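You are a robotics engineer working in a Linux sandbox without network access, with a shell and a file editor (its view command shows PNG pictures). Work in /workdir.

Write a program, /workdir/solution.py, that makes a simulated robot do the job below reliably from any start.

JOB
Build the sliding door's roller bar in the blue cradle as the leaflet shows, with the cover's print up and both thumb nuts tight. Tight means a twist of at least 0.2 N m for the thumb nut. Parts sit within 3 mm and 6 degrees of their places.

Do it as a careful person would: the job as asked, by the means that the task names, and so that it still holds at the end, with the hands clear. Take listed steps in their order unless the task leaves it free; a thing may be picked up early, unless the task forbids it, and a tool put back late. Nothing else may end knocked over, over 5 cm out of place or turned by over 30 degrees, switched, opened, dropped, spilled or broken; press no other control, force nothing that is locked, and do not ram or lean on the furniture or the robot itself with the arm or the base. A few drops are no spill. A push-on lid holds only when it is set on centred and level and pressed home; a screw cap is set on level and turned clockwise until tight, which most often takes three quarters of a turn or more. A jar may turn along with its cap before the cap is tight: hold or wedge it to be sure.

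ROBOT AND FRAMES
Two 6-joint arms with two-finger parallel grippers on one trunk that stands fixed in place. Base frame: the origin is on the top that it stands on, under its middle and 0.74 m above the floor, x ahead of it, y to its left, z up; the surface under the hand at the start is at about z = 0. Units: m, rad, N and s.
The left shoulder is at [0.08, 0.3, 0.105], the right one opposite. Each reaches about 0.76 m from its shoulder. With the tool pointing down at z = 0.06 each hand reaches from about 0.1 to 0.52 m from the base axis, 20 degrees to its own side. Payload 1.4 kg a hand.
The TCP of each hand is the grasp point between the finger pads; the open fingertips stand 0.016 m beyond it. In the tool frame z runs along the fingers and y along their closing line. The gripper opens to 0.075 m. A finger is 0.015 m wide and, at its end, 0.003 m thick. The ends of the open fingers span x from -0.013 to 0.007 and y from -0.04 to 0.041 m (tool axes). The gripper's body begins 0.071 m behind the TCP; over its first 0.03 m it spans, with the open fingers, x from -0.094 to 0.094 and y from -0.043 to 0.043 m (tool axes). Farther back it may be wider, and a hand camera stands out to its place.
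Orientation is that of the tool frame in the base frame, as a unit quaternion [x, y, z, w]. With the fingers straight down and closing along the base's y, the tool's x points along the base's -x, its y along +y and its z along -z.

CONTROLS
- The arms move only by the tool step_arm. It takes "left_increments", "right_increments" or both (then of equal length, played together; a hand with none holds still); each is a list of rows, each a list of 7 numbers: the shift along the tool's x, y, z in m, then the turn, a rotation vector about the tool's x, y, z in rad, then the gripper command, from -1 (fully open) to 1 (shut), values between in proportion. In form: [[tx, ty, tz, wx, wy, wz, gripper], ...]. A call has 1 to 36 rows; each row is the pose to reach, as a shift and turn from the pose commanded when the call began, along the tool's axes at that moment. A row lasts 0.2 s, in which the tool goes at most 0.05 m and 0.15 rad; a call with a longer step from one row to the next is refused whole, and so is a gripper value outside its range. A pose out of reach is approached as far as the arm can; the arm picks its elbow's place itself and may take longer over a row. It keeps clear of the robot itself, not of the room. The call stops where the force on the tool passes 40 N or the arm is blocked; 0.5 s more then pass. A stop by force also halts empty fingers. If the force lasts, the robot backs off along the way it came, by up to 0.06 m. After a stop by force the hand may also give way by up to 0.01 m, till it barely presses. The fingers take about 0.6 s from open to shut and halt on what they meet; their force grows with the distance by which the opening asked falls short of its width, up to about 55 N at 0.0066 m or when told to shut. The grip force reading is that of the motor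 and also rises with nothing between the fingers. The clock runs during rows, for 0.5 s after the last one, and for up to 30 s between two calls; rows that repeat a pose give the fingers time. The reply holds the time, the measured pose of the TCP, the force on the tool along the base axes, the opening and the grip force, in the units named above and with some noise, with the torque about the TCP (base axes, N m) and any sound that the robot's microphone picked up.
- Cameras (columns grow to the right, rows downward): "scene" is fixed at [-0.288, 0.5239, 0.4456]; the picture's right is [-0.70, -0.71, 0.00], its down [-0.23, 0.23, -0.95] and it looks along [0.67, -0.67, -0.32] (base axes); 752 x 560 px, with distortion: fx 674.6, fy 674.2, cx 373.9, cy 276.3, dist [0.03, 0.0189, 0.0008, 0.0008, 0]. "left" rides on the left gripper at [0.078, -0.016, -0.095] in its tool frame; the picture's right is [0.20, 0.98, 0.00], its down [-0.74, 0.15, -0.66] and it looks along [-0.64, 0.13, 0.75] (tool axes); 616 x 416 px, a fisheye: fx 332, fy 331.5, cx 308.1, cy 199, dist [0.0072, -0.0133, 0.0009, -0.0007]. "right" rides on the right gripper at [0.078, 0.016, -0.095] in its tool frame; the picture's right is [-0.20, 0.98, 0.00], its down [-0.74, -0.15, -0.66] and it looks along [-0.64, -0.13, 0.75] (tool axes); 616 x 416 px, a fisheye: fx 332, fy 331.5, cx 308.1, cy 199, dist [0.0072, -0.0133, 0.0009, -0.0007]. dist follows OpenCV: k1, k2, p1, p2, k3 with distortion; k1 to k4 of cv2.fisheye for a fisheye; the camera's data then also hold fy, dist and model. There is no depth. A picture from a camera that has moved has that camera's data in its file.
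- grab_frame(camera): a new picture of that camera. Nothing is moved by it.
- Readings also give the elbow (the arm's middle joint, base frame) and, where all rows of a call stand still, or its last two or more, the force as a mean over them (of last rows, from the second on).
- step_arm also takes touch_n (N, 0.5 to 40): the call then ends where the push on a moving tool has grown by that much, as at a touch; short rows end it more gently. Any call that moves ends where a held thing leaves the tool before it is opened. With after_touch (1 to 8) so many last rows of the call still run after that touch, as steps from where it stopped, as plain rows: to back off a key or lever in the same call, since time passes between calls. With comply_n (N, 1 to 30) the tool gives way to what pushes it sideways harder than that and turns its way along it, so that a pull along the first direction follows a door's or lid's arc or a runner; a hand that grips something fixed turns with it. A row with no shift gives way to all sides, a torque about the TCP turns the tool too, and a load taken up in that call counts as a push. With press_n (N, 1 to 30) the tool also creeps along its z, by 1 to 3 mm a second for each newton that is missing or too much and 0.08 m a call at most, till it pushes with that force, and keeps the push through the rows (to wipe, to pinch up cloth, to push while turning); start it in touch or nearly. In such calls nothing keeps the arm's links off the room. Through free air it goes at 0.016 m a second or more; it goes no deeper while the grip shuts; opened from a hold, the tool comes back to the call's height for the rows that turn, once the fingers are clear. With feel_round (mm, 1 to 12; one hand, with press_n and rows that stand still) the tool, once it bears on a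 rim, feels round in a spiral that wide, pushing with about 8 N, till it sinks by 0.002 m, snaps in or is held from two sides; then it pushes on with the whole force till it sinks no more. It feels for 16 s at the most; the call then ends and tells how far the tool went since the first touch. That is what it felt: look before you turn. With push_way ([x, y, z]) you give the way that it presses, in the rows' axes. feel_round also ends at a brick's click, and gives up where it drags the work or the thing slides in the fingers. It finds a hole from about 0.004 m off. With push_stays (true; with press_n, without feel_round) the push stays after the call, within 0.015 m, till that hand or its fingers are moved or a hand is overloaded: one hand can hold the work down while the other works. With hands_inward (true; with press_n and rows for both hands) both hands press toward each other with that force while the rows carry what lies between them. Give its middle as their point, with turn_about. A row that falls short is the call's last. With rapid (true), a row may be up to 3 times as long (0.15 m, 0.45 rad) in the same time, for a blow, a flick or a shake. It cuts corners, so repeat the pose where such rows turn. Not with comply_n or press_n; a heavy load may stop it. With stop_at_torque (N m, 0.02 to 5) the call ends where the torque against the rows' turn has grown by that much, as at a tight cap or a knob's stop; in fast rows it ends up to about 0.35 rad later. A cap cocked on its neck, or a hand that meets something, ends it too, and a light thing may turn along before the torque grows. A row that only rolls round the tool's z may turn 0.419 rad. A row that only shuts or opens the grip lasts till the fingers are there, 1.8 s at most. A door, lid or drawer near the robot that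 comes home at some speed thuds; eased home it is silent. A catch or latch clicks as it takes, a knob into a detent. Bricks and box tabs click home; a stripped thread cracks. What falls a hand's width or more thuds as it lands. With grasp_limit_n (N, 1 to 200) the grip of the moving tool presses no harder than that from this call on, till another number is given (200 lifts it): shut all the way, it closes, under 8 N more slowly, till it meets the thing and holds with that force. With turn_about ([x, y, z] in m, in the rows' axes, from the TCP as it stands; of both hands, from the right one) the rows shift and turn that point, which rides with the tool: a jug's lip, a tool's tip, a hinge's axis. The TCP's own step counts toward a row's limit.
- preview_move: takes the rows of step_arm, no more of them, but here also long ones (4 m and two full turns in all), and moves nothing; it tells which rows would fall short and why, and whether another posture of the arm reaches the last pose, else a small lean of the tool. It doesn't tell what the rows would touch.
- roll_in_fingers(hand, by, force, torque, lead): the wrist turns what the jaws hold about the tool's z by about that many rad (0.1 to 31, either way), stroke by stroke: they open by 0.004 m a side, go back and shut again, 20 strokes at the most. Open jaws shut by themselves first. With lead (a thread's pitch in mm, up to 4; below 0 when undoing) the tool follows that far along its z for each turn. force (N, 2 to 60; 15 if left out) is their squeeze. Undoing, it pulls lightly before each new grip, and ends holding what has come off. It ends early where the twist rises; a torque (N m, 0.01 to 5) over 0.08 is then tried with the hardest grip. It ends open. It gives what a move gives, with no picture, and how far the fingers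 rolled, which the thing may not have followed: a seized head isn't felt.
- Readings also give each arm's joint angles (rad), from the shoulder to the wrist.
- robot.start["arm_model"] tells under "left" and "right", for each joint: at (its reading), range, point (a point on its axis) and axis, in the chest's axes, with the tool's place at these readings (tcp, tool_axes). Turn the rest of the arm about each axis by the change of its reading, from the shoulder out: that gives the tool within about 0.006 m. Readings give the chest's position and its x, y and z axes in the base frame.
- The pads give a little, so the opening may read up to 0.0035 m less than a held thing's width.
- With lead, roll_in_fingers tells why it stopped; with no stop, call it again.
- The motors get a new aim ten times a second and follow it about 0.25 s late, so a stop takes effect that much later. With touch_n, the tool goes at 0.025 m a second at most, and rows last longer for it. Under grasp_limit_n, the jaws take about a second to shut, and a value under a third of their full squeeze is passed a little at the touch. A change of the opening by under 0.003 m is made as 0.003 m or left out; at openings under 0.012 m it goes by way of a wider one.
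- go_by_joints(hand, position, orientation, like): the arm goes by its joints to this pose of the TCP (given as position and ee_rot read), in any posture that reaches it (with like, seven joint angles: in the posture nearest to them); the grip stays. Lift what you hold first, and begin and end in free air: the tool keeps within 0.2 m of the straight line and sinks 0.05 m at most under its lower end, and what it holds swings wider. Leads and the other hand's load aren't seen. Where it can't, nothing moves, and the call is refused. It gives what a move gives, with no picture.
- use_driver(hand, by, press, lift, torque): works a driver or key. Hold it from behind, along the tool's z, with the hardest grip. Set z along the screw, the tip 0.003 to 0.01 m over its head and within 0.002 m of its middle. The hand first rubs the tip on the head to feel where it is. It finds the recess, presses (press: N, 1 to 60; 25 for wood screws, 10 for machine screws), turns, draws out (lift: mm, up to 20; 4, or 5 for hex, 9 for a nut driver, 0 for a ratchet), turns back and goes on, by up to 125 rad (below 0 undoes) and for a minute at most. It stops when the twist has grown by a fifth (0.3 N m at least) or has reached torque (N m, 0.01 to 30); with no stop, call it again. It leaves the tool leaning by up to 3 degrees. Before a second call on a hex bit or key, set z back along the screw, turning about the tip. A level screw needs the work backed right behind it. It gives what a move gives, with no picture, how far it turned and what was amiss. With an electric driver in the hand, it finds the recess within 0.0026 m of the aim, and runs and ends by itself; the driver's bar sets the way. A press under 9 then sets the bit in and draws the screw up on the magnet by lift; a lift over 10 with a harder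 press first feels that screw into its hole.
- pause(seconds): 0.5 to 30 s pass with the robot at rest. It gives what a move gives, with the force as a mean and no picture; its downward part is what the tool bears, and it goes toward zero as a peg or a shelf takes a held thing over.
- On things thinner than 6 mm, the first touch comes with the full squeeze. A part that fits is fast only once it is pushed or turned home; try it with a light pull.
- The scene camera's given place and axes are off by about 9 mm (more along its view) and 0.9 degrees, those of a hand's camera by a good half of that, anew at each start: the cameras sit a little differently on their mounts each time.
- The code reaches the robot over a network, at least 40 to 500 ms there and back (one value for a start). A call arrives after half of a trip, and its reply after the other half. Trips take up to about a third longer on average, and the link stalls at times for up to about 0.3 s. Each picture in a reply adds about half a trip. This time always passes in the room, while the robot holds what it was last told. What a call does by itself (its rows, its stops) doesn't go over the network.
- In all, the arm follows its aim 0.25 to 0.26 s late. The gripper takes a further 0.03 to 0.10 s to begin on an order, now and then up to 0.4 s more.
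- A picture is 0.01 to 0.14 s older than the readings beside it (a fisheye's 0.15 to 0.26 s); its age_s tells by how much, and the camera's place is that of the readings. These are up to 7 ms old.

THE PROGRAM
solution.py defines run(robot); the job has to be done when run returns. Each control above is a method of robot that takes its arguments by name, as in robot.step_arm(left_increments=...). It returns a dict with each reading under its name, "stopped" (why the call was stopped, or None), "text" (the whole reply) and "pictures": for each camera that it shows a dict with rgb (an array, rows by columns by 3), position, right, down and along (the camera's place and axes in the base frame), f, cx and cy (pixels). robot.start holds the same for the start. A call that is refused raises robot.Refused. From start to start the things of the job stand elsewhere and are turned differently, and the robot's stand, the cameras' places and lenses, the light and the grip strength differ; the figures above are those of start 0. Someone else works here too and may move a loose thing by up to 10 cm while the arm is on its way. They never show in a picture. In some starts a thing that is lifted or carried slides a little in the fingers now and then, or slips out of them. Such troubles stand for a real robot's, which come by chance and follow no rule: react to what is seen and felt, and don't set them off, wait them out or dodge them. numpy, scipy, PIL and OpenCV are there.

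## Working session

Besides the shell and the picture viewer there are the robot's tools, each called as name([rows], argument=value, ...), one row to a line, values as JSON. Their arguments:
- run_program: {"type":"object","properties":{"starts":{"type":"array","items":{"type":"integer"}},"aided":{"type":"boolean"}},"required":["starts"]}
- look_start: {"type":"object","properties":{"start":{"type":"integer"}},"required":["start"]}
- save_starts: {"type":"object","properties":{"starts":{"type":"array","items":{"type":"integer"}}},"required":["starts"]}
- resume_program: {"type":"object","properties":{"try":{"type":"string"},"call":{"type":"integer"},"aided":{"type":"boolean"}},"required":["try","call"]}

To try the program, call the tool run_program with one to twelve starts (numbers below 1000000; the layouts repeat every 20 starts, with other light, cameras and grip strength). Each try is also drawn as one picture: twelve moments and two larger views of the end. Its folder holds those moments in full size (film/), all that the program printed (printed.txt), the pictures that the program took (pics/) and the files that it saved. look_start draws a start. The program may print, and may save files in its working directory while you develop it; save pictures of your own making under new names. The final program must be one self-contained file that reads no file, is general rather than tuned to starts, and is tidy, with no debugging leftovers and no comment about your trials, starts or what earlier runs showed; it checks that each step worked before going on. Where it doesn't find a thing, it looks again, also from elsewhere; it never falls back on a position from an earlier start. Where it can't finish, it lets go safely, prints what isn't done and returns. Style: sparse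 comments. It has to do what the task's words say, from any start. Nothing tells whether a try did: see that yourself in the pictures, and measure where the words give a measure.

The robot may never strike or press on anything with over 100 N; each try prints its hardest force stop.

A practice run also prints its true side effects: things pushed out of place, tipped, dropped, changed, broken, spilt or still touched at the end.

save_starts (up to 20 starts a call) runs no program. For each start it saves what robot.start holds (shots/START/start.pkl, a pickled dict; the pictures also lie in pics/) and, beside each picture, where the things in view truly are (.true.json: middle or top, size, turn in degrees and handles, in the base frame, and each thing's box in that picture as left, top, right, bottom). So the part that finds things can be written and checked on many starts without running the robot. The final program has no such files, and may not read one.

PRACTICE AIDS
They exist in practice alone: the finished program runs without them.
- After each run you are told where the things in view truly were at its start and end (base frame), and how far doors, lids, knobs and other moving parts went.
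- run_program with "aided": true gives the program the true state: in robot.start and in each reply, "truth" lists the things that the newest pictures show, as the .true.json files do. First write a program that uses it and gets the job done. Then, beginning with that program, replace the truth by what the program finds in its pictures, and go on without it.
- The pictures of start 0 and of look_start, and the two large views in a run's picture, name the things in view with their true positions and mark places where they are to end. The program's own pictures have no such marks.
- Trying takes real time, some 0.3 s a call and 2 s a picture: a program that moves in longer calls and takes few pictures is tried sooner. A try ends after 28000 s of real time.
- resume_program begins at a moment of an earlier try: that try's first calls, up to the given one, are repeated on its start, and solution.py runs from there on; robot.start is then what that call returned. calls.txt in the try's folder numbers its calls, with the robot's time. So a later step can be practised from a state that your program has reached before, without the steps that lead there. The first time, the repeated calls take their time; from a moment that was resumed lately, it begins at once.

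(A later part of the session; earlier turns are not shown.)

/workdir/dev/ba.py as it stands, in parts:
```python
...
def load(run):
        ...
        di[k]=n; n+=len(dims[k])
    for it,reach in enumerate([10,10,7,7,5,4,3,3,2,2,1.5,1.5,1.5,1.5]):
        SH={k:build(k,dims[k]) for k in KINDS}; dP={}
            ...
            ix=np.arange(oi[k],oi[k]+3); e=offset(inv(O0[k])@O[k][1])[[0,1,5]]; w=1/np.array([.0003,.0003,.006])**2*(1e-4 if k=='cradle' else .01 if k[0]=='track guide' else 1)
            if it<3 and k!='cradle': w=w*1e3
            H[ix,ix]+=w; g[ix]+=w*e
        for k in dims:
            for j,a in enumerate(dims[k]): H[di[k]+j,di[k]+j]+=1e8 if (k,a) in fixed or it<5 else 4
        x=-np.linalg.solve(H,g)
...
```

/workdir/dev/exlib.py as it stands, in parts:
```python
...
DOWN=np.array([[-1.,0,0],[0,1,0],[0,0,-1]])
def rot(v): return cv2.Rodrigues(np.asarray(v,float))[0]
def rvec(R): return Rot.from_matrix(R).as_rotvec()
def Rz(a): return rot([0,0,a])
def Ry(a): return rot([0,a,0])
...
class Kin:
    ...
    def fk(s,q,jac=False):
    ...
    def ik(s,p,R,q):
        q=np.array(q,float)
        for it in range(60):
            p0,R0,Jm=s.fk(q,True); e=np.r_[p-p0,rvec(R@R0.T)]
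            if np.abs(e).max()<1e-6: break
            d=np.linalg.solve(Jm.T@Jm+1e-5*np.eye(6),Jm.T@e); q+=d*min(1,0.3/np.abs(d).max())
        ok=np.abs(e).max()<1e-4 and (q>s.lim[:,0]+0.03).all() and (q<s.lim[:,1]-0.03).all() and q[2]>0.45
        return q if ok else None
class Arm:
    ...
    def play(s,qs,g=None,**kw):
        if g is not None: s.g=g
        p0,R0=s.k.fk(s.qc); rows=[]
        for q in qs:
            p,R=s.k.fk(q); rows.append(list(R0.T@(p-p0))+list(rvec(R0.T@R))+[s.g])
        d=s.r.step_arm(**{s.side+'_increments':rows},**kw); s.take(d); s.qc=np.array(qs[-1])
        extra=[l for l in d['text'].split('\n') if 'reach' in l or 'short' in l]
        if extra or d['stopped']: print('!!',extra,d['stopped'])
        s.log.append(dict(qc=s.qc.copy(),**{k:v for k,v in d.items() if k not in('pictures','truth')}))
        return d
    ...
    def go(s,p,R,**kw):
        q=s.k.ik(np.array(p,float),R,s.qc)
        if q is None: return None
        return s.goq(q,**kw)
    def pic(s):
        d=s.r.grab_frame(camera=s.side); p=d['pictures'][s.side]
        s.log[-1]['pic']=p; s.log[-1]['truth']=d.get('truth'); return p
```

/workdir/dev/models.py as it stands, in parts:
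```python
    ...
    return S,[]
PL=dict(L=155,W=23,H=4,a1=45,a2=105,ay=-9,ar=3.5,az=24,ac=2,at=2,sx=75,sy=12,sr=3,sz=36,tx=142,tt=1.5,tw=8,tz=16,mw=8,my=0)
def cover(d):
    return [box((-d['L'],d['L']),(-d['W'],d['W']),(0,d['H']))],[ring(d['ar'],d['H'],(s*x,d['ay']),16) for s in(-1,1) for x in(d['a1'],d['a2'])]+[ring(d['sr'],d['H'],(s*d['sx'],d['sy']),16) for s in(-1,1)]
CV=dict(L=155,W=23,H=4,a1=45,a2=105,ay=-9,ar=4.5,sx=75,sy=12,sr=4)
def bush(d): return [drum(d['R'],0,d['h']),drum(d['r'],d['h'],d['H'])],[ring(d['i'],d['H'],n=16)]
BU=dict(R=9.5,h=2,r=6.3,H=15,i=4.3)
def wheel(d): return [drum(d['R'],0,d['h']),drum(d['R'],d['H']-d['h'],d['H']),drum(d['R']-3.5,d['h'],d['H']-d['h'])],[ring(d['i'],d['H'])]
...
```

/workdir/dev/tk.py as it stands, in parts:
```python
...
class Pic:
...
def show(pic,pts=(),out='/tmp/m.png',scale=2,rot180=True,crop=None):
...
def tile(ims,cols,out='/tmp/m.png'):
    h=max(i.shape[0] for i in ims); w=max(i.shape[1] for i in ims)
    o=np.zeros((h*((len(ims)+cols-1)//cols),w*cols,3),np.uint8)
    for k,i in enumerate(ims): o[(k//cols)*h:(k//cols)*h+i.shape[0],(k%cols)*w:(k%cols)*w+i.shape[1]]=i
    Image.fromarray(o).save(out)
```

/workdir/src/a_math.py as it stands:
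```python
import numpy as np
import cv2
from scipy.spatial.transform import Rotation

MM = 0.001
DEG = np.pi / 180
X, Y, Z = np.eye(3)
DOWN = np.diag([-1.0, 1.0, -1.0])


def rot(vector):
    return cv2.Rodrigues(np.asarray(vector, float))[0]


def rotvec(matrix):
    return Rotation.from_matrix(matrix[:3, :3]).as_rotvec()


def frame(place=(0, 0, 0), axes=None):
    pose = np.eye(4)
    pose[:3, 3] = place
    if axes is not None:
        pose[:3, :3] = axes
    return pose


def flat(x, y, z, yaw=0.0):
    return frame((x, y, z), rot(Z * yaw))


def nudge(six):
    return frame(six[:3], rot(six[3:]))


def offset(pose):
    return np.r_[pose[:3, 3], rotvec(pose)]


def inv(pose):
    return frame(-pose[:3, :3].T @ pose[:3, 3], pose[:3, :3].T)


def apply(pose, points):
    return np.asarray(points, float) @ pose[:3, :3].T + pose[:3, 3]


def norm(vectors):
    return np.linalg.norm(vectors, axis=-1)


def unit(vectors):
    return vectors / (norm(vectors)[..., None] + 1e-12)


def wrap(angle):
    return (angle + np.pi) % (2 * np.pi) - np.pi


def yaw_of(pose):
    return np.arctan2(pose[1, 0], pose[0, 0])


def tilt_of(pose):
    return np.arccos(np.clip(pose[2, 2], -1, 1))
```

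```bash
cd /workdir/dev; sed -i 's/for it,reach in enumerate(\[10,10,7,7,5,4,3,3,2,2,1.5,1.5,1.5,1.5\])/for it,reach in enumerate([14,14,14,10,10,10,7,7,7,5,5,4,4,3,3,3,2,2,2,2,2,1.5,1.5,1.5,1.5])/; s/or it<5 else 4/or it<11 else 4/; s/if it<3 and/if it<9 and/' ba.py; sed -i "s/^CR=.*/CR=dict(L=170,W=40,H=8,sx=75,sw=7,sy=30.5,sz=24,li=23.6,lz0=26,lm=26.2,lz=28.5,e0=140,e1=162.6,ew=12,ei=155.6,em=158.6,lx=50,ly0=-38.5,ly1=-25.2)/; s/ay=-9,ar=3.5,az=24,ac=2,at=2/ay=-10,ar=4,az=25,ac=1.5,at=2.7/; s/tt=1.5,tw=8,tz=16/tt=2,tw=8,tz=15/; s/ay=-9,ar=4.5,sx=75,sy=12,sr=4/ay=-10,ar=4.4,sx=75,sy=12,sr=3.4/; s/r=6.3,H=15/r=7,H=15/" models.py; python3 ba.py | sed -n 25,34p
cat > km.py <<'E'
from tk import *
import exlib
from scipy.optimize import least_squares
np.set_printoptions(precision=2,suppress=True,linewidth=200)
V,O,dims=pickle.load(open('ba.pkl','rb'))
for run,s in[('005_start18',18),('005_start38',18)]:
  st=pickle.load(open(f'../shots/{s}/start.pkl','rb'))
  for side in['right','left']:
    K=exlib.Kin(st,side); D=[v for v in V if v['run']==run and v['side']==side and v['med']<.3 and v['n']>250]
    D=[v for v in D if np.sqrt(np.diag(np.linalg.inv(v['H'])))[3:].max()<.0015]
    def pred(x,v):
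        q=v['q']; return frame(*K.fk(q+x[:6]))@inv(frame(*K.fk(q)))@v['pose']@nudge(x[6:12])
    f=lambda x:np.concatenate([offset(inv(pred(x,v))@v['T'])/[.001,.001,.001,.004,.004,.004] for v in D])
    r=least_squares(lambda x:np.r_[f(x),x/([.04]*6+[.004]*3+[.008]*3)],np.zeros(12),loss='soft_l1'); x=r.x
    e=f(x).reshape(-1,6)*[1,1,1,.23,.23,.23]
    print(run,side,len(D),'off deg',x[:6]/DEG,'mount',x[6:9]*1e3,x[9:]/DEG,'res mm,deg',e.std(0))
    # per-picture joint errors
    rows=[]
    for v in D:
        Tt=v['T']@inv(nudge(x[6:]))@inv(v['pose'])@frame(*K.fk(v['q'])); q=v['q'].copy()
        for _ in range(5):
            p,R,Jm=K.fk(q,True); q+=np.linalg.solve(Jm,np.r_[Tt[:3,3]-p,rotvec(Tt[:3,:3]@R.T)])
        rows.append(np.r_[q-v['q'],v['q'],v['q']-v['e']['qc']])
    rows=np.array(rows); print('   joint err std deg',rows[:,:6].std(0)/DEG); pickle.dump(rows,open(f'/tmp/je_{run}_{side}.pkl','wb'))
E
python3 km.py; python3 -c "import matplotlib; print(matplotlib.__version__)"
```

```text
24 1.5 0.22060006856889913
cradle {'L': 169.87, 'W': 39.83, 'H': 7.36, 'sx': 75.03, 'sw': 6.79, 'sy': 30.86, 'sz': 23.16, 'li': 23.65, 'lz0': 23.56, 'lm': 25.95, 'lz': 27.32, 'e0': 140.37, 'e1': 163.02, 'ew': 11.77, 'ei': 155.5, 'em': 158.0, 'lx': 50.2, 'ly0': -38.57, 'ly1': -25.14}
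axle plate {'L': 155.0, 'W': 22.62, 'H': 3.41, 'a1': 45.05, 'a2': 105.16, 'ay': -10.06, 'ar': 3.8, 'az': 24.65, 'ac': 1.08, 'at': 2.8, 'sx': 75.12, 'sy': 11.98, 'sr': 2.85, 'sz': 35.61, 'tx': 142.19, 'tt': 1.87, 'tw': 7.92, 'tz': 14.49, 'mw': 7.89, 'my': -0.08}
cover plate {'L': 155.0, 'W': 23.18, 'H': 3.93, 'a1': 45.02, 'a2': 104.95, 'ay': -9.96, 'ar': 4.44, 'sx': 74.96, 'sy': 12.01, 'sr': 3.43}
flanged bush {'R': 10.55, 'h': 0.62, 'r': 7.14, 'H': 14.34, 'i': 4.34}
grooved wheel {'R': 18.04, 'h': -0.35, 'H': 11.18, 'i': 7.46}
spacer sleeve {'R': 6.93, 'H': 14.94, 'i': 3.32}
thumb nut {'R': 13.19, 'H': 13.48, 'i': 3.05}
end buffer {'x': 22.1, 'y': 38.04, 'H': 14.63, 'c': 2.57, 'sx': 2.46, 'sy': 8.44, 'so': -0.0}
track guide {'x': 31.91, 'y': 25.8, 'by': -0.0, 'H': 14.67, 'c': 1.87, 'nx': 10.93, 'ny': -30.76, 'z0': 5.54, 'z1': 9.24, 'sx': 8.32, 'sy': 2.39}
005_start18 right 63 off deg [ 1.93 -1.95  3.89 -4.55  3.99  3.34] mount [ -3.14   6.79 -16.67] [-0.17 -0.14  0.09] res mm,deg [3.32 2.68 2.77 0.39 0.6  0.67]
   joint err std deg [0.69 0.61 1.05 0.9  0.46 0.91]
005_start18 left 54 off deg [-0.53  0.21  0.95 -0.22 -0.05  1.11] mount [-0.21  0.66 -1.88] [-0.14 -0.06 -0.13] res mm,deg [1.72 1.14 1.17 0.45 0.68 0.73]
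   joint err std deg [0.24 0.22 0.35 0.44 0.45 0.8 ]
005_start38 right 58 off deg [ 1.99 -1.97  3.99 -4.61  4.03  3.42] mount [-0.05  8.11 -2.21] [-0.35  0.02  0.13] res mm,deg [2.99 2.65 2.7  0.38 0.64 0.63]
   joint err std deg [0.72 0.57 0.93 0.89 0.47 0.98]
005_start38 left 57 off deg [-0.56  0.2   0.71  0.08 -0.07  1.2 ] mount [ 2.43  0.48 -8.99] [ 0.38  0.02 -0.12] res mm,deg [1.5  1.19 1.1  0.42 0.63 0.65]
   joint err std deg [0.23 0.19 0.35 0.41 0.43 0.71]Traceback (most recent call last):
  File "<string>", line 1, in <module>
    import matplotlib; print(matplotlib.__version__)
    ^^^^^^^^^^^^^^^^^
ModuleNotFoundError: No module named 'matplotlib'
```

```bash
cd /workdir/dev; cat > plot.py <<'E'
import numpy as np,cv2
def scatter(x,y,title='',c=None,w=300,h=200):
    im=np.full((h,w,3),255,np.uint8); x=np.asarray(x,float); y=np.asarray(y,float)
    x0,x1,y0,y1=x.min(),x.max()+1e-9,y.min(),y.max()+1e-9
    for k,(a,b) in enumerate(zip(x,y)):
        cv2.circle(im,(int(8+(a-x0)/(x1-x0)*(w-16)),int(h-14-(b-y0)/(y1-y0)*(h-34))),2,(200,0,0) if c is None else [(220,0,0),(0,0,220),(0,160,0),(0,0,0)][int(c[k])%4],-1)
    cv2.putText(im,f'{title} y[{y0:.2f},{y1:.2f}]',(4,12),0,.42,(0,0,0)); cv2.putText(im,f'x[{x0:.2f},{x1:.2f}]',(4,h-3),0,.38,(0,0,0)); cv2.rectangle(im,(0,0),(w-1,h-1),(150,150,150))
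    return im
E
python3 - <<'E'
from tk import *; from plot import *
ims=[]
for side in['right','left']:
    r=np.vstack([pickle.load(open(f'/tmp/je_005_start{s}_{side}.pkl','rb')) for s in(18,38)])
    ims+=[scatter(r[:,6+j],r[:,j]/DEG,f'{side} e{j} vs q',r[:,12+j]>np.median(r[:,12+j])) for j in range(6)]
    ims+=[scatter(r[:,12+j]/DEG,r[:,j]/DEG,f'{side} e{j} vs q-qc') for j in range(6)]
tile(ims,6)
E
```

```text
(no output)
```

View /tmp/m.png

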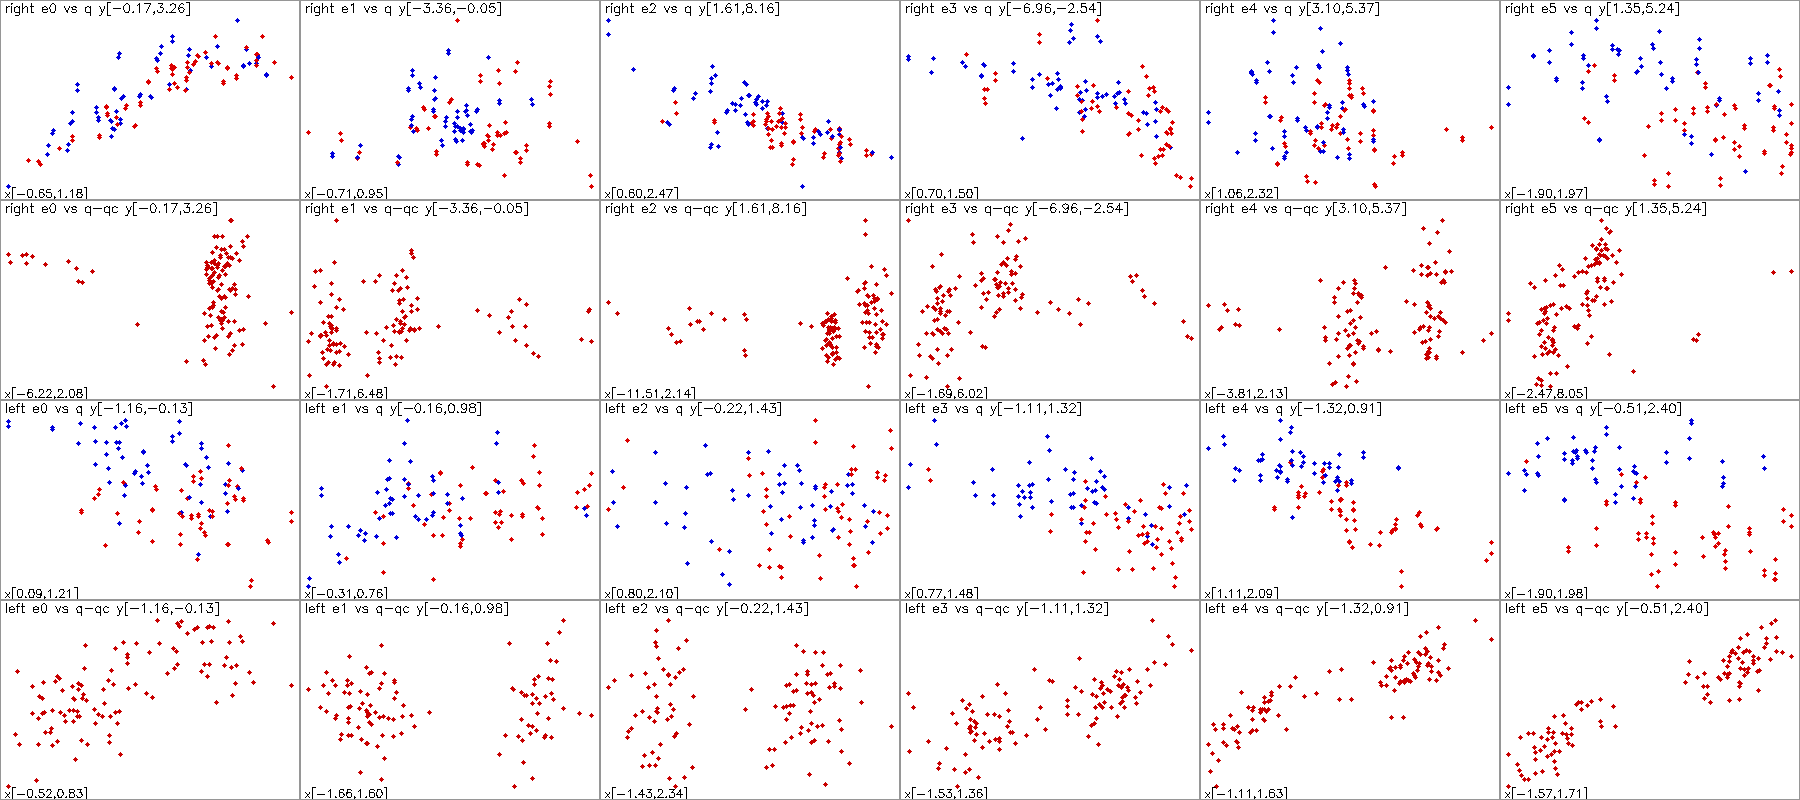

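```bash
cd /workdir/dev; cat > km2.py <<'E'
from tk import *
import exlib
from plot import *
from scipy.optimize import least_squares
np.set_printoptions(precision=2,suppress=True,linewidth=220)
V,O,dims=pickle.load(open('ba.pkl','rb'))
st=pickle.load(open(f'../shots/18/start.pkl','rb'))
def grav(K,q):
    R=np.eye(3); t=np.zeros(3); A=[];P=[]
    for i in range(6):
        A.append(R@K.ax[i]); P.append(R@K.pt[i]+t); r=rot(K.ax[i]*(q[i]-K.at[i])); t=t+R@(K.pt[i]-r@K.pt[i]); R=R@r
    p=R@K.tcp+t; z=(R@K.R0)[:,2]
    M=[(1,1.4,(P[1]+P[2])/2),(2,.9,(P[2]+P[3])/2),(3,.45,P[4]),(5,.9,p-.11*z)]
    return np.array([sum(np.cross(c-P[j],[0,0,-9.8*m])@A[j] for k,m,c in M if k>=j) for j in range(6)])
groups={'off':(6,.05),'mount':(6,[.008]*3+[.008]*3),'lag':(6,1),'grav':(6,.02),'scale':(6,.02),'base':(6,[.01]*3+[.02]*3),'sin':(12,.02),'sin2':(12,.01)}
def fitall(use,show=False):
  ims=[]
  for side in['right','left']:
    K=exlib.Kin(st,side); D=[v for v in V if v['run']=='005_start38' and v['side']==side and v['med']<.3 and v['n']>250 and abs(v['q']-v['e']['qc']).max()<.045]
    D=[v for v in D if np.sqrt(np.diag(np.linalg.inv(v['H'])))[3:].max()<.0015]
    for v in D: v['g']=grav(K,v['q']); v['rel']=inv(frame(*K.fk(v['q'])))@v['pose']
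    sig=np.concatenate([np.ones(groups[u][0])*groups[u][1] for u in use])
    def sp(x):
        d={k:np.zeros(groups[k][0]) for k in groups}; i=0
        for u in use: d[u]=x[i:i+groups[u][0]]; i+=groups[u][0]
        return d
    B=frame(K.pt[0])
    def qt(d,v):
        q=v['q']; return q+d['off']+d['lag']*(q-v['e']['qc'])+d['grav']*v['g']+d['scale']*(q-K.at)+d['sin'][:6]*np.sin(q)+d['sin'][6:]*np.cos(q)+d['sin2'][:6]*np.sin(2*q)+d['sin2'][6:]*np.cos(2*q)
    def pred(d,v): return B@nudge(d['base'])@inv(B)@frame(*K.fk(qt(d,v)))@v['rel']@nudge(d['mount'])
    f=lambda d:np.concatenate([offset(inv(pred(d,v))@v['T'])/[.001,.001,.001,.004,.004,.004] for v in D])
    r=least_squares(lambda x:np.r_[f(sp(x)),x/sig],np.zeros(len(sig)),loss='soft_l1',x_scale=sig,max_nfev=12); d=sp(r.x)
    e=f(d).reshape(-1,6)*[1,1,1,.23,.23,.23]
    print(side,len(D),use,'res',e.std(0))
    if show:
        for u in use: print('    ',u,d[u]*({'mount':np.r_[[1e3]*3,[1/DEG]*3],'base':np.r_[[1e3]*3,[1/DEG]*3],'lag':1}.get(u,1/DEG)))
        rows=[]
        for v in D:
            Tt=B@inv(nudge(d['base']))@inv(B)@v['T']@inv(nudge(d['mount']))@inv(v['rel']); q0=qt(d,v); q=q0.copy()
            for _ in range(5):
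                p,R,Jm=K.fk(q,True); q+=np.linalg.solve(Jm,np.r_[Tt[:3,3]-p,rotvec(Tt[:3,:3]@R.T)])
            rows.append(np.r_[q-q0,v['q'],v['q']-v['e']['qc']])
        r=np.array(rows)
        ims+=[scatter(r[:,6+j],r[:,j]/DEG,f'{side} e{j} vs q') for j in range(6)]
        ims+=[scatter(r[:,12+j]/DEG,r[:,j]/DEG,f'{side} e{j} vs q-qc') for j in range(6)]
  if show: tile(ims,6)
b=['off','mount','lag']
fitall(b); fitall(b+['grav']); fitall(b+['scale']); fitall(b+['base']); fitall(b+['sin']); fitall(b+['grav','base'],True); fitall(b+['grav','base','sin','sin2'])
E
time python3 km2.py
```

```text
right 50 ['off', 'mount', 'lag'] res [2.8  2.78 2.39 0.32 0.27 0.3 ]
left 57 ['off', 'mount', 'lag'] res [0.95 0.94 0.83 0.26 0.25 0.24]
right 50 ['off', 'mount', 'lag', 'grav'] res [2.64 2.46 1.83 0.31 0.3  0.33]
left 57 ['off', 'mount', 'lag', 'grav'] res [0.82 0.89 0.67 0.21 0.2  0.2 ]
right 50 ['off', 'mount', 'lag', 'scale'] res [2.2  1.93 1.51 0.33 0.41 0.36]
left 57 ['off', 'mount', 'lag', 'scale'] res [0.91 0.97 0.86 0.22 0.22 0.2 ]
right 50 ['off', 'mount', 'lag', 'base'] res [0.69 0.46 0.56 0.17 0.2  0.19]
left 57 ['off', 'mount', 'lag', 'base'] res [0.68 0.56 0.69 0.21 0.2  0.17]
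right 50 ['off', 'mount', 'lag', 'sin'] res [2.21 1.98 1.56 0.32 0.39 0.33]
left 57 ['off', 'mount', 'lag', 'sin'] res [0.9  0.91 0.84 0.22 0.21 0.2 ]
right 50 ['off', 'mount', 'lag', 'grav', 'base'] res [0.62 0.43 0.49 0.14 0.18 0.17]
     off [ 1.08  0.13  0.71 -2.84  3.91  2.72]
     mount [-0.35  2.38  2.57 -0.13  0.01  0.1 ]
     lag [0.49 0.03 0.04 0.28 0.38 0.73]
     grav [ 0.    0.04 -0.05  0.71  0.71  0.04]
     base [-8.84  1.02 -0.75  0.28 -0.94  0.16]
left 57 ['off', 'mount', 'lag', 'grav', 'base'] res [0.67 0.47 0.52 0.17 0.15 0.16]
     off [-0.26 -0.13 -0.1   0.88 -0.86  1.3 ]
     mount [ 2.41 -1.18 -8.25  0.67  0.1   0.04]
     lag [0.44 0.06 0.01 0.3  0.4  0.65]
     grav [-0.    0.06  0.05  0.71  0.63 -0.66]
     base [ 4.7   1.63 -2.32  0.27 -0.76  0.04]
right 50 ['off', 'mount', 'lag', 'grav', 'base', 'sin', 'sin2'] res [0.54 0.45 0.47 0.14 0.18 0.15]
left 57 ['off', 'mount', 'lag', 'grav', 'base', 'sin', 'sin2'] res [0.63 0.46 0.5  0.16 0.14 0.15]
real	0m34.844s
user	0m40.704s
sys	0m0.068s
```

```bash
cd /workdir
cat dev/exlib.py > solution.py; cat >> solution.py <<'E'
def run(robot):
    np.set_printoptions(precision=1,suppress=True,linewidth=200)
    rng=np.random.default_rng(2)
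    a=Arm(robot,'right'); lag=np.array([.47,.04,.03,.29,.39,.7]); dl=np.array([7,22,16,14,12,11])*1e-3
    a.go([0.34,-0.2,0.08],Rz(0.2)@DOWN); q0=a.qc.copy()
    def plan(name,q):
        sg=np.array([1,1,-1,1,1,1])
        if name=='plain': return [q]*2
        if name=='ff': return [q+dl*np.sign(q-a.q)]*2
        if name=='d1': return [q+sg*dl*k*(-1)**i for i,k in enumerate(np.linspace(2.4,.8,12))]+[q]
        if name=='d2': return [q+sg*dl*k*(-1)**i for i,k in enumerate(np.linspace(1.8,.8,6)) for _ in(0,1)]+[q]
        if name=='d3': return [q+sg*dl*k*(-1)**i for i,k in enumerate(np.linspace(2.0,.6,24))]+[q]
        if name=='slow': return [q-sg*dl*2]*2+[q+sg*dl*k for k in np.linspace(-.5,1,8)]
        if name=='fast': return [q-sg*dl*2]*2+[q+sg*dl]*2
    for name in['plain','ff','d1','d2','d3','slow','fast']:
        E=[]
        for i in range(10):
            q=q0+rng.normal(0,.025,6); qs=plan(name,q)
            a.play([(a.qc+q)/2,q]+qs if name not in('ff',) else [(a.qc+q)/2]+qs); a.log[-1]['goal']=q; a.log[-1]['name']=name
            if i<5: a.pic()
            qt=a.q+lag*(a.q-a.qc); E.append(np.r_[(qt-q)*1e3,(a.k.fk(qt)[0]-a.k.fk(q)[0])*1e3])
        E=np.array(E); print(name,'mean',E.mean(0),'std',E.std(0))
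    pickle.dump({'right':a.log,'start':robot.start},open('log.pkl','wb'))
E
```

```text
(no output)
```

run_program(starts=[18,13], aided=true)

```text
start 18: the program crashed; ended at 26 s after 29 calls; force stops 0; side effects: none; picture: runs/006_start18/film.png
truly, at the start (base frame, m): axle plate middle [0.198, 0.084, 0.018], turned 91.0 degrees; flanged bush middle [0.389, 0.121, 0.008], turned 108.0 degrees; grooved wheel middle [0.227, -0.543, 0.006], turned -171.0 degrees; flanged bush middle [0.295, 0.089, 0.008], turned -161.0 degrees; flanged bush middle [0.272, -0.093, 0.008], turned 49.0 degrees; grooved wheel middle [0.25, -0.183, 0.006], turned -93.0 degrees; flanged bush middle [0.279, 0.233, 0.008], turned 24.0 degrees; grooved wheel middle [0.186, -0.116, 0.006], turned 82.0 degrees; spacer sleeve middle [0.434, 0.257, 0.008], turned -165.0 degrees; end buffer middle [0.129, 0.174, 0.008], turned 148.0 degrees; spacer sleeve middle [0.337, 0.129, 0.008], turned 140.0 degrees; end buffer middle [0.282, 0.139, 0.008], turned -82.0 degrees; track guide middle [0.477, -0.126, 0.008], turned 174.0 degrees; cover plate middle [0.484, -0.38, 0.016], turned -93.0 degrees; thumb nut middle [0.4, -0.237, 0.007], turned 82.0 degrees; thumb nut middle [0.302, -0.56, 0.007], turned 15.0 degrees
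truly, at the end (base frame, m): axle plate middle [0.198, 0.084, 0.018], turned 91.0 degrees; flanged bush middle [0.389, 0.121, 0.008], turned 108.0 degrees; grooved wheel middle [0.227, -0.543, 0.006], turned -171.0 degrees; flanged bush middle [0.295, 0.089, 0.008], turned -161.0 degrees; flanged bush middle [0.272, -0.093, 0.008], turned 49.0 degrees; grooved wheel middle [0.25, -0.183, 0.006], turned -93.0 degrees; flanged bush middle [0.279, 0.233, 0.008], turned 24.0 degrees; grooved wheel middle [0.186, -0.116, 0.006], turned 82.0 degrees; spacer sleeve middle [0.434, 0.257, 0.008], turned -165.0 degrees; end buffer middle [0.129, 0.174, 0.008], turned 148.0 degrees; spacer sleeve middle [0.337, 0.129, 0.008], turned 140.0 degrees; end buffer middle [0.282, 0.139, 0.008], turned -82.0 degrees; track guide middle [0.477, -0.126, 0.008], turned 174.0 degrees; cover plate middle [0.484, -0.38, 0.016], turned -93.0 degrees; thumb nut middle [0.4, -0.237, 0.007], turned 82.0 degrees; thumb nut middle [0.302, -0.56, 0.007], turned 15.0 degrees
plain mean [ 0.8  1.4 -3.2 -4.5 -0.7  1.   1.8  1.  -0.1] std [ 7.1 18.  12.3 15.7 13.9 15.   5.8  1.8  5.4]
Traceback (most recent call last):
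  File "solution.py", line 79, in run
    a.play([(a.qc+q)/2,q]+qs if name not in('ff',) else [(a.qc+q)/2]+qs); a.log[-1]['goal']=q; a.log[-1]['name']=name
    ~~~~~~^^^^^^^^^^^^^^^^^^^^^^^^^^^^^^^^^^^^^^^^^^^^^^^^^^^^^^^^^^^^^^
  File "solution.py", line 44, in play
    d=s.r.step_arm(**{s.side+'_increments':rows},**kw); s.take(d); s.qc=np.array(qs[-1])
Refused: row 2 steps farther than a row can; nothing moved

start 13: the program crashed; ended at 28 s after 29 calls; force stops 0; side effects: none; picture: runs/006_start13/film.png
truly, at the start (base frame, m): axle plate middle [0.212, 0.171, 0.018], turned -103.0 degrees; flanged bush middle [0.422, 0.24, 0.008], turned -121.0 degrees; grooved wheel middle [0.351, -0.462, 0.006], turned 106.0 degrees; flanged bush middle [0.256, -0.158, 0.008], turned -80.0 degrees; grooved wheel middle [0.16, -0.306, 0.006], turned 55.0 degrees; flanged bush middle [0.185, -0.14, 0.008], turned -155.0 degrees; grooved wheel middle [0.311, -0.544, 0.006], turned 64.0 degrees; flanged bush middle [0.429, -0.061, 0.008], turned -95.0 degrees; grooved wheel middle [0.236, -0.253, 0.006], turned -115.0 degrees; spacer sleeve middle [0.417, 0.401, 0.008], turned 11.0 degrees; end buffer middle [0.206, -0.084, 0.008], turned 10.0 degrees; spacer sleeve middle [0.341, 0.156, 0.008], turned -156.0 degrees; end buffer middle [0.23, 0.077, 0.008], turned 161.0 degrees; track guide middle [0.507, -0.095, 0.008], turned 165.0 degrees; cover plate middle [0.426, -0.29, 0.016], turned -87.0 degrees; thumb nut middle [0.23, -0.319, 0.007], turned -26.0 degrees
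truly, at the end (base frame, m): axle plate middle [0.212, 0.171, 0.018], turned -103.0 degrees; flanged bush middle [0.422, 0.24, 0.008], turned -121.0 degrees; grooved wheel middle [0.351, -0.462, 0.006], turned 106.0 degrees; flanged bush middle [0.256, -0.158, 0.008], turned -80.0 degrees; grooved wheel middle [0.16, -0.306, 0.006], turned 55.0 degrees; flanged bush middle [0.185, -0.14, 0.008], turned -155.0 degrees; grooved wheel middle [0.311, -0.544, 0.006], turned 64.0 degrees; flanged bush middle [0.429, -0.061, 0.008], turned -95.0 degrees; grooved wheel middle [0.236, -0.253, 0.006], turned -115.0 degrees; spacer sleeve middle [0.417, 0.401, 0.008], turned 11.0 degrees; end buffer middle [0.206, -0.084, 0.008], turned 10.0 degrees; spacer sleeve middle [0.341, 0.156, 0.008], turned -156.0 degrees; end buffer middle [0.23, 0.077, 0.008], turned 161.0 degrees; track guide middle [0.507, -0.095, 0.008], turned 165.0 degrees; cover plate middle [0.426, -0.29, 0.016], turned -87.0 degrees; thumb nut middle [0.23, -0.319, 0.007], turned -26.0 degrees
plain mean [ 2.9  3.8 -5.6 -3.   1.5 -1.8  2.   1.2 -0.1] std [11.3 20.4  8.8 10.6 10.3 13.3  4.4  2.8  5.5]
Traceback (most recent call last):
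  File "solution.py", line 79, in run
    a.play([(a.qc+q)/2,q]+qs if name not in('ff',) else [(a.qc+q)/2]+qs); a.log[-1]['goal']=q; a.log[-1]['name']=name
    ~~~~~~^^^^^^^^^^^^^^^^^^^^^^^^^^^^^^^^^^^^^^^^^^^^^^^^^^^^^^^^^^^^^^
  File "solution.py", line 44, in play
    d=s.r.step_arm(**{s.side+'_increments':rows},**kw); s.take(d); s.qc=np.array(qs[-1])
Refused: row 2 steps farther than a row can; nothing moved
```

```bash
cd /workdir; python3 - <<'E'
s=open('dev/exlib.py').read()
new="""        p0,R0=s.k.fk(s.qc); rows=[]; full=[]; last=s.qc
        for q in qs:
            a,b=s.k.fk(last),s.k.fk(q); n=int(max(np.linalg.norm(a[0]-b[0])/.046,np.linalg.norm(rvec(a[1].T@b[1]))/.14))+1
            full+=[last+(q-last)*(k+1)/n for k in range(n)]; last=q
        for q in full:
"""
old="""        p0,R0=s.k.fk(s.qc); rows=[]
        for q in qs:
"""
open('dev/exlib.py','w').write(s.replace(old,new))
t=open('solution.py').read(); open('solution.py','w').write(t.replace(old,new).replace("['plain','ff'","['ff'").replace("2.4,.8,12","2.2,.8,12"))
E
```

```text
(no output)
```

run_program(starts=[18], aided=true)

```text
start 18: the program ran to its end; ended at 199 s after 91 calls; force stops 0; side effects: none; picture: runs/007_start18/film.png
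truly, at the start (base frame, m): axle plate middle [0.198, 0.084, 0.018], turned 91.0 degrees; flanged bush middle [0.389, 0.121, 0.008], turned 108.0 degrees; grooved wheel middle [0.227, -0.543, 0.006], turned -171.0 degrees; flanged bush middle [0.295, 0.089, 0.008], turned -161.0 degrees; flanged bush middle [0.272, -0.093, 0.008], turned 49.0 degrees; grooved wheel middle [0.25, -0.183, 0.006], turned -93.0 degrees; flanged bush middle [0.279, 0.233, 0.008], turned 24.0 degrees; grooved wheel middle [0.186, -0.116, 0.006], turned 82.0 degrees; spacer sleeve middle [0.434, 0.257, 0.008], turned -165.0 degrees; end buffer middle [0.129, 0.174, 0.008], turned 148.0 degrees; spacer sleeve middle [0.337, 0.129, 0.008], turned 140.0 degrees; end buffer middle [0.282, 0.139, 0.008], turned -82.0 degrees; track guide middle [0.477, -0.126, 0.008], turned 174.0 degrees; cover plate middle [0.484, -0.38, 0.016], turned -93.0 degrees; thumb nut middle [0.4, -0.237, 0.007], turned 82.0 degrees; thumb nut middle [0.302, -0.56, 0.007], turned 15.0 degrees
truly, at the end (base frame, m): axle plate middle [0.198, 0.084, 0.018], turned 91.0 degrees; flanged bush middle [0.389, 0.121, 0.008], turned 108.0 degrees; grooved wheel middle [0.227, -0.543, 0.006], turned -171.0 degrees; flanged bush middle [0.295, 0.089, 0.008], turned -161.0 degrees; grooved wheel middle [0.161, -0.344, 0.006], turned 159.0 degrees; flanged bush middle [0.272, -0.093, 0.008], turned 49.0 degrees; grooved wheel middle [0.25, -0.183, 0.006], turned -93.0 degrees; flanged bush middle [0.279, 0.233, 0.008], turned 24.0 degrees; grooved wheel middle [0.186, -0.116, 0.006], turned 82.0 degrees; spacer sleeve middle [0.434, 0.257, 0.008], turned -165.0 degrees; end buffer middle [0.129, 0.174, 0.008], turned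 148.0 degrees; spacer sleeve middle [0.337, 0.129, 0.008], turned 140.0 degrees; end buffer middle [0.282, 0.139, 0.008], turned -82.0 degrees; track guide middle [0.477, -0.126, 0.008], turned 174.0 degrees; cover plate middle [0.484, -0.38, 0.016], turned -93.0 degrees; thumb nut middle [0.4, -0.237, 0.007], turned 82.0 degrees
ff mean [ 0.8 -1.5  5.2 -3.7  1.9  0.8 -0.6 -0.3 -0.8] std [3.4 5.5 4.5 4.1 5.4 5.5 1.4 1.3 1.5]
d1 mean [ 0.6  8.3  2.2 -2.2  0.4  1.3 -0.3  0.1 -2.9] std [2.6 2.8 3.  5.1 6.7 4.2 1.2 1.5 1. ]
d2 mean [-0.   0.3  3.5 -2.2  3.  -0.2 -0.2 -0.6 -0.9] std [1.8 1.7 3.  1.9 2.2 2.4 0.6 0.7 0.6]
d3 mean [ 1.2  5.6  1.6 -1.9  1.   1.6 -0.2  0.2 -2. ] std [2.2 3.8 4.4 6.9 6.5 3.2 1.6 1.7 1.2]
slow mean [-2.3  1.2  6.5 -5.2 -4.5 -4.6 -0.5 -0.3 -1.9] std [2.  2.7 3.  2.9 2.  2.5 0.5 0.4 0.5]
fast mean [-1.6  1.9  8.7 -6.5 -4.  -4.6 -0.9 -0.3 -2.6] std [2.9 2.7 4.4 2.7 1.6 3.8 0.6 1.  0.4]
```

```bash
cd /workdir
cat dev/exlib.py > solution.py; cat >> solution.py <<'E'
def run(robot):
    A={s:Arm(robot,s) for s in ['left','right']}; L=A['left']; R=A['right']
    R.go([0.33,-0.12,0.12],Rz(0.0)@DOWN)
    for z,pitch in[(0.15,1.2),(0.10,1.35)]:
        print(L.go([0.27,0.05,z+.02],Rz(-1.3)@Ry(-pitch)@DOWN,hold=1) is None)
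        for g in([-1,1] if z>.12 else [0]):
            for yaw in [0,0.8,1.57,2.3,-0.7,-1.3]:
                R.go([0.33,-0.12,0.12],Rz(yaw)@DOWN,g=g,hold=3); L.play([L.qc]); L.pic(); L.log[-1]['other']=R.log[-1]
    L.go([0.3,0.25,0.15],Ry(-0.4)@DOWN)
    for a in(L,R):
        a.go([0.2,0.5 if a is L else -0.42,0.1],DOWN)
        for g in[-1,-.5,0,.3,.6,1]:
            a.play([a.qc]*5,g=g); a.pic(); print(g,a.d[a.side+'_grip_width'],a.d[a.side+'_gripper_force'])
    pickle.dump({s:A[s].log for s in A}|{'start':robot.start},open('log.pkl','wb'))
E
python3 - <<'E'
import sys; sys.path.insert(0,'dev')
from exlib import *
st=pickle.load(open('shots/18/start.pkl','rb')); k=Kin(st,'left')
for z,pitch in[(0.15,1.2),(0.10,1.35)]: print(k.ik(np.array([0.27,0.05,z+.02]),Rz(-1.3)@Ry(-pitch)@DOWN,k.at))
L=pickle.load(open('runs/005_start38/log.pkl','rb'))
np.set_printoptions(precision=2,suppress=True,linewidth=200)
for side in['left','right']:
    k=Kin(L['start'],side); E=[]
    for e in L[side]:
        p,R=k.fk(np.array(e[side+'_joint angles'])[J]); Rr=Rot.from_quat(e[side+'_ee_rot']).as_matrix(); pr=np.array(e[side+'_position'])
        if 'pic' in e:
            c=e['pic']; Rc=np.array([c['right'],c['down'],c['along']]).T
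            E.append(np.r_[(p-pr)*1e3,rvec(R@Rr.T)*1e3,Rr.T@(c['position']-pr)*1e3,rvec(Rr.T@Rc)*1e3,R.T@(c['position']-p)*1e3,rvec(R.T@Rc)*1e3])
    E=np.array(E); print(E.mean(0)); print(E.std(0))
    print(k.pt,k.ax,k.at,k.tcp)
E
```

```text
[ 0.59104802 -0.50638294  2.43943405  0.11124034  0.91882899 -0.30126973]
[ 0.54638646 -0.44377583  2.76036378 -0.44705474  0.83978112 -0.20262086]
[   0.12    0.05   -0.02    0.03    0.01    0.1    76.76  -16.35  -95.1  -598.38 -487.89 1304.39   76.86  -16.36  -95.13 -598.13 -488.01 1304.49]
[0.23 0.2  0.24 1.19 1.09 1.06 0.26 0.66 0.41 2.79 3.17 4.69 0.3  0.65 0.41 2.65 3.09 4.66]
[[0.06 0.3  0.06]
 [0.08 0.3  0.11]
 [0.19 0.3  0.34]
 [0.44 0.3  0.36]
 [0.48 0.3  0.28]
 [0.44 0.3  0.25]] [[ 0.    0.   -1.  ]
 [ 0.01  1.    0.  ]
 [ 0.01  1.    0.  ]
 [ 0.01  1.    0.  ]
 [ 1.   -0.01 -0.01]
 [ 0.01  0.01  1.  ]] [0.01 0.43 1.33 1.39 1.56 0.02] [0.4  0.29 0.12]
[   0.06   -0.03    0.12    0.05    0.23   -0.11   77.81   16.05  -94.7  -514.08 -632.92 1690.27   77.88   16.08  -94.6  -514.36 -632.82 1690.18]
[0.27 0.24 0.25 1.   1.17 1.17 0.3  0.7  0.33 2.83 3.41 4.75 0.27 0.69 0.38 2.74 3.43 4.76]
[[ 0.06 -0.3   0.06]
 [ 0.08 -0.3   0.11]
 [ 0.19 -0.3   0.34]
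 [ 0.44 -0.3   0.36]
 [ 0.48 -0.3   0.29]
 [ 0.44 -0.3   0.26]] [[ 0.    0.    1.  ]
 [-0.01  1.    0.  ]
 [-0.01  1.    0.  ]
 [-0.01  1.    0.  ]
 [-1.   -0.01  0.01]
 [-0.01  0.01 -1.  ]] [0.01 0.44 1.29 1.42 1.56 0.01] [ 0.4  -0.29  0.12]
```

run_program(starts=[38], aided=true)

```text
start 38: the program ran to its end; ended at 112 s after 84 calls; force stops 0; side effects: none; picture: runs/008_start38/film.png
truly, at the start (base frame, m): axle plate middle [0.198, 0.084, 0.018], turned 91.0 degrees; flanged bush middle [0.389, 0.121, 0.008], turned 108.0 degrees; grooved wheel middle [0.227, -0.543, 0.006], turned -171.0 degrees; flanged bush middle [0.295, 0.089, 0.008], turned -161.0 degrees; grooved wheel middle [0.161, -0.344, 0.006], turned 159.0 degrees; flanged bush middle [0.272, -0.093, 0.008], turned 49.0 degrees; grooved wheel middle [0.25, -0.183, 0.006], turned -93.0 degrees; flanged bush middle [0.279, 0.233, 0.008], turned 24.0 degrees; spacer sleeve middle [0.434, 0.257, 0.008], turned -165.0 degrees; end buffer middle [0.129, 0.174, 0.008], turned 148.0 degrees; spacer sleeve middle [0.337, 0.129, 0.008], turned 140.0 degrees; end buffer middle [0.282, 0.139, 0.008], turned -82.0 degrees; track guide middle [0.477, -0.126, 0.008], turned 174.0 degrees; cover plate middle [0.484, -0.38, 0.016], turned -93.0 degrees; thumb nut middle [0.4, -0.237, 0.007], turned 82.0 degrees; thumb nut middle [0.302, -0.56, 0.007], turned 15.0 degrees
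truly, at the end (base frame, m): axle plate middle [0.198, 0.084, 0.018], turned 91.0 degrees; flanged bush middle [0.389, 0.121, 0.008], turned 108.0 degrees; grooved wheel middle [0.227, -0.543, 0.006], turned -171.0 degrees; flanged bush middle [0.295, 0.089, 0.008], turned -161.0 degrees; grooved wheel middle [0.161, -0.344, 0.006], turned 159.0 degrees; flanged bush middle [0.272, -0.093, 0.008], turned 49.0 degrees; grooved wheel middle [0.25, -0.183, 0.006], turned -93.0 degrees; flanged bush middle [0.279, 0.233, 0.008], turned 24.0 degrees; spacer sleeve middle [0.434, 0.257, 0.008], turned -165.0 degrees; end buffer middle [0.129, 0.174, 0.008], turned 148.0 degrees; spacer sleeve middle [0.337, 0.129, 0.008], turned 140.0 degrees; end buffer middle [0.282, 0.139, 0.008], turned -82.0 degrees; track guide middle [0.477, -0.126, 0.008], turned 174.0 degrees; cover plate middle [0.484, -0.38, 0.016], turned -93.0 degrees; thumb nut middle [0.4, -0.237, 0.007], turned 82.0 degrees; thumb nut middle [0.302, -0.56, 0.007], turned 15.0 degrees
False
False
-1 0.075 0.0
-0.5 0.0561 0.0
0 0.0381 0.1
0.3 0.026 0.1
0.6 0.015 0.1
1 0.0 45.2
-1 0.075 0.0
-0.5 0.0561 0.0
0 0.0381 0.1
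0.3 0.026 0.1
0.6 0.015 0.0
1 0.0 45.5
```

```bash
cd /workdir/dev; python3 - <<'E'
from tk import *; from plot import *
import exlib
np.set_printoptions(precision=2,suppress=True,linewidth=200)
L=pickle.load(open('../runs/005_start38/log.pkl','rb')); side='left'
K=exlib.Kin(L['start'],side); E=[e for e in L[side] if 'pic' in e]
Q=np.array([e[side+'_joint angles'] for e in E])[:,exlib.J]
rel=[inv(frame(*K.fk(q)))@Pic(e['pic']).pose for q,e in zip(Q,E)]
M=frame(np.mean([r[:3,3] for r in rel],0),Rotation.from_matrix([r[:3,:3] for r in rel]).mean().as_matrix())
rows=[]
for q0,e in zip(Q,E):
    Tt=Pic(e['pic']).pose@inv(M); q=q0.copy()
    for _ in range(5):
        p,R,Jm=K.fk(q,True); q+=np.linalg.solve(Jm,np.r_[Tt[:3,3]-p,rotvec(Tt[:3,:3]@R.T)])
    rows.append(np.r_[q-q0,q0-e['qc']]*1e3)
r=np.array(rows)
for j in range(6): print(j,r[:,j].std().round(2),np.polyfit(r[:,6+j],r[:,j],1),np.std(r[:,j]-np.polyval(np.polyfit(r[:,6+j],r[:,j],1),r[:,6+j])).round(2))
L=pickle.load(open('../runs/008_start38/log.pkl','rb'))
E=[e for e in L['left'] if 'other' in e]
tile([show(Pic(E[i]['pic']),[],None,1) for i in[0,1,2,3,4,5,6,8,14]],3)
E
```

```text
0 0.72 [-0.02  0.1 ] 0.71
1 1.15 [-0.01  0.28] 1.12
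2 1.9 [-0.02 -0.22] 1.87
3 2.07 [-0.12  0.46] 1.43
4 2.27 [-0.13 -0.11] 1.35
5 5.07 [-0.25  0.24] 1.61
```

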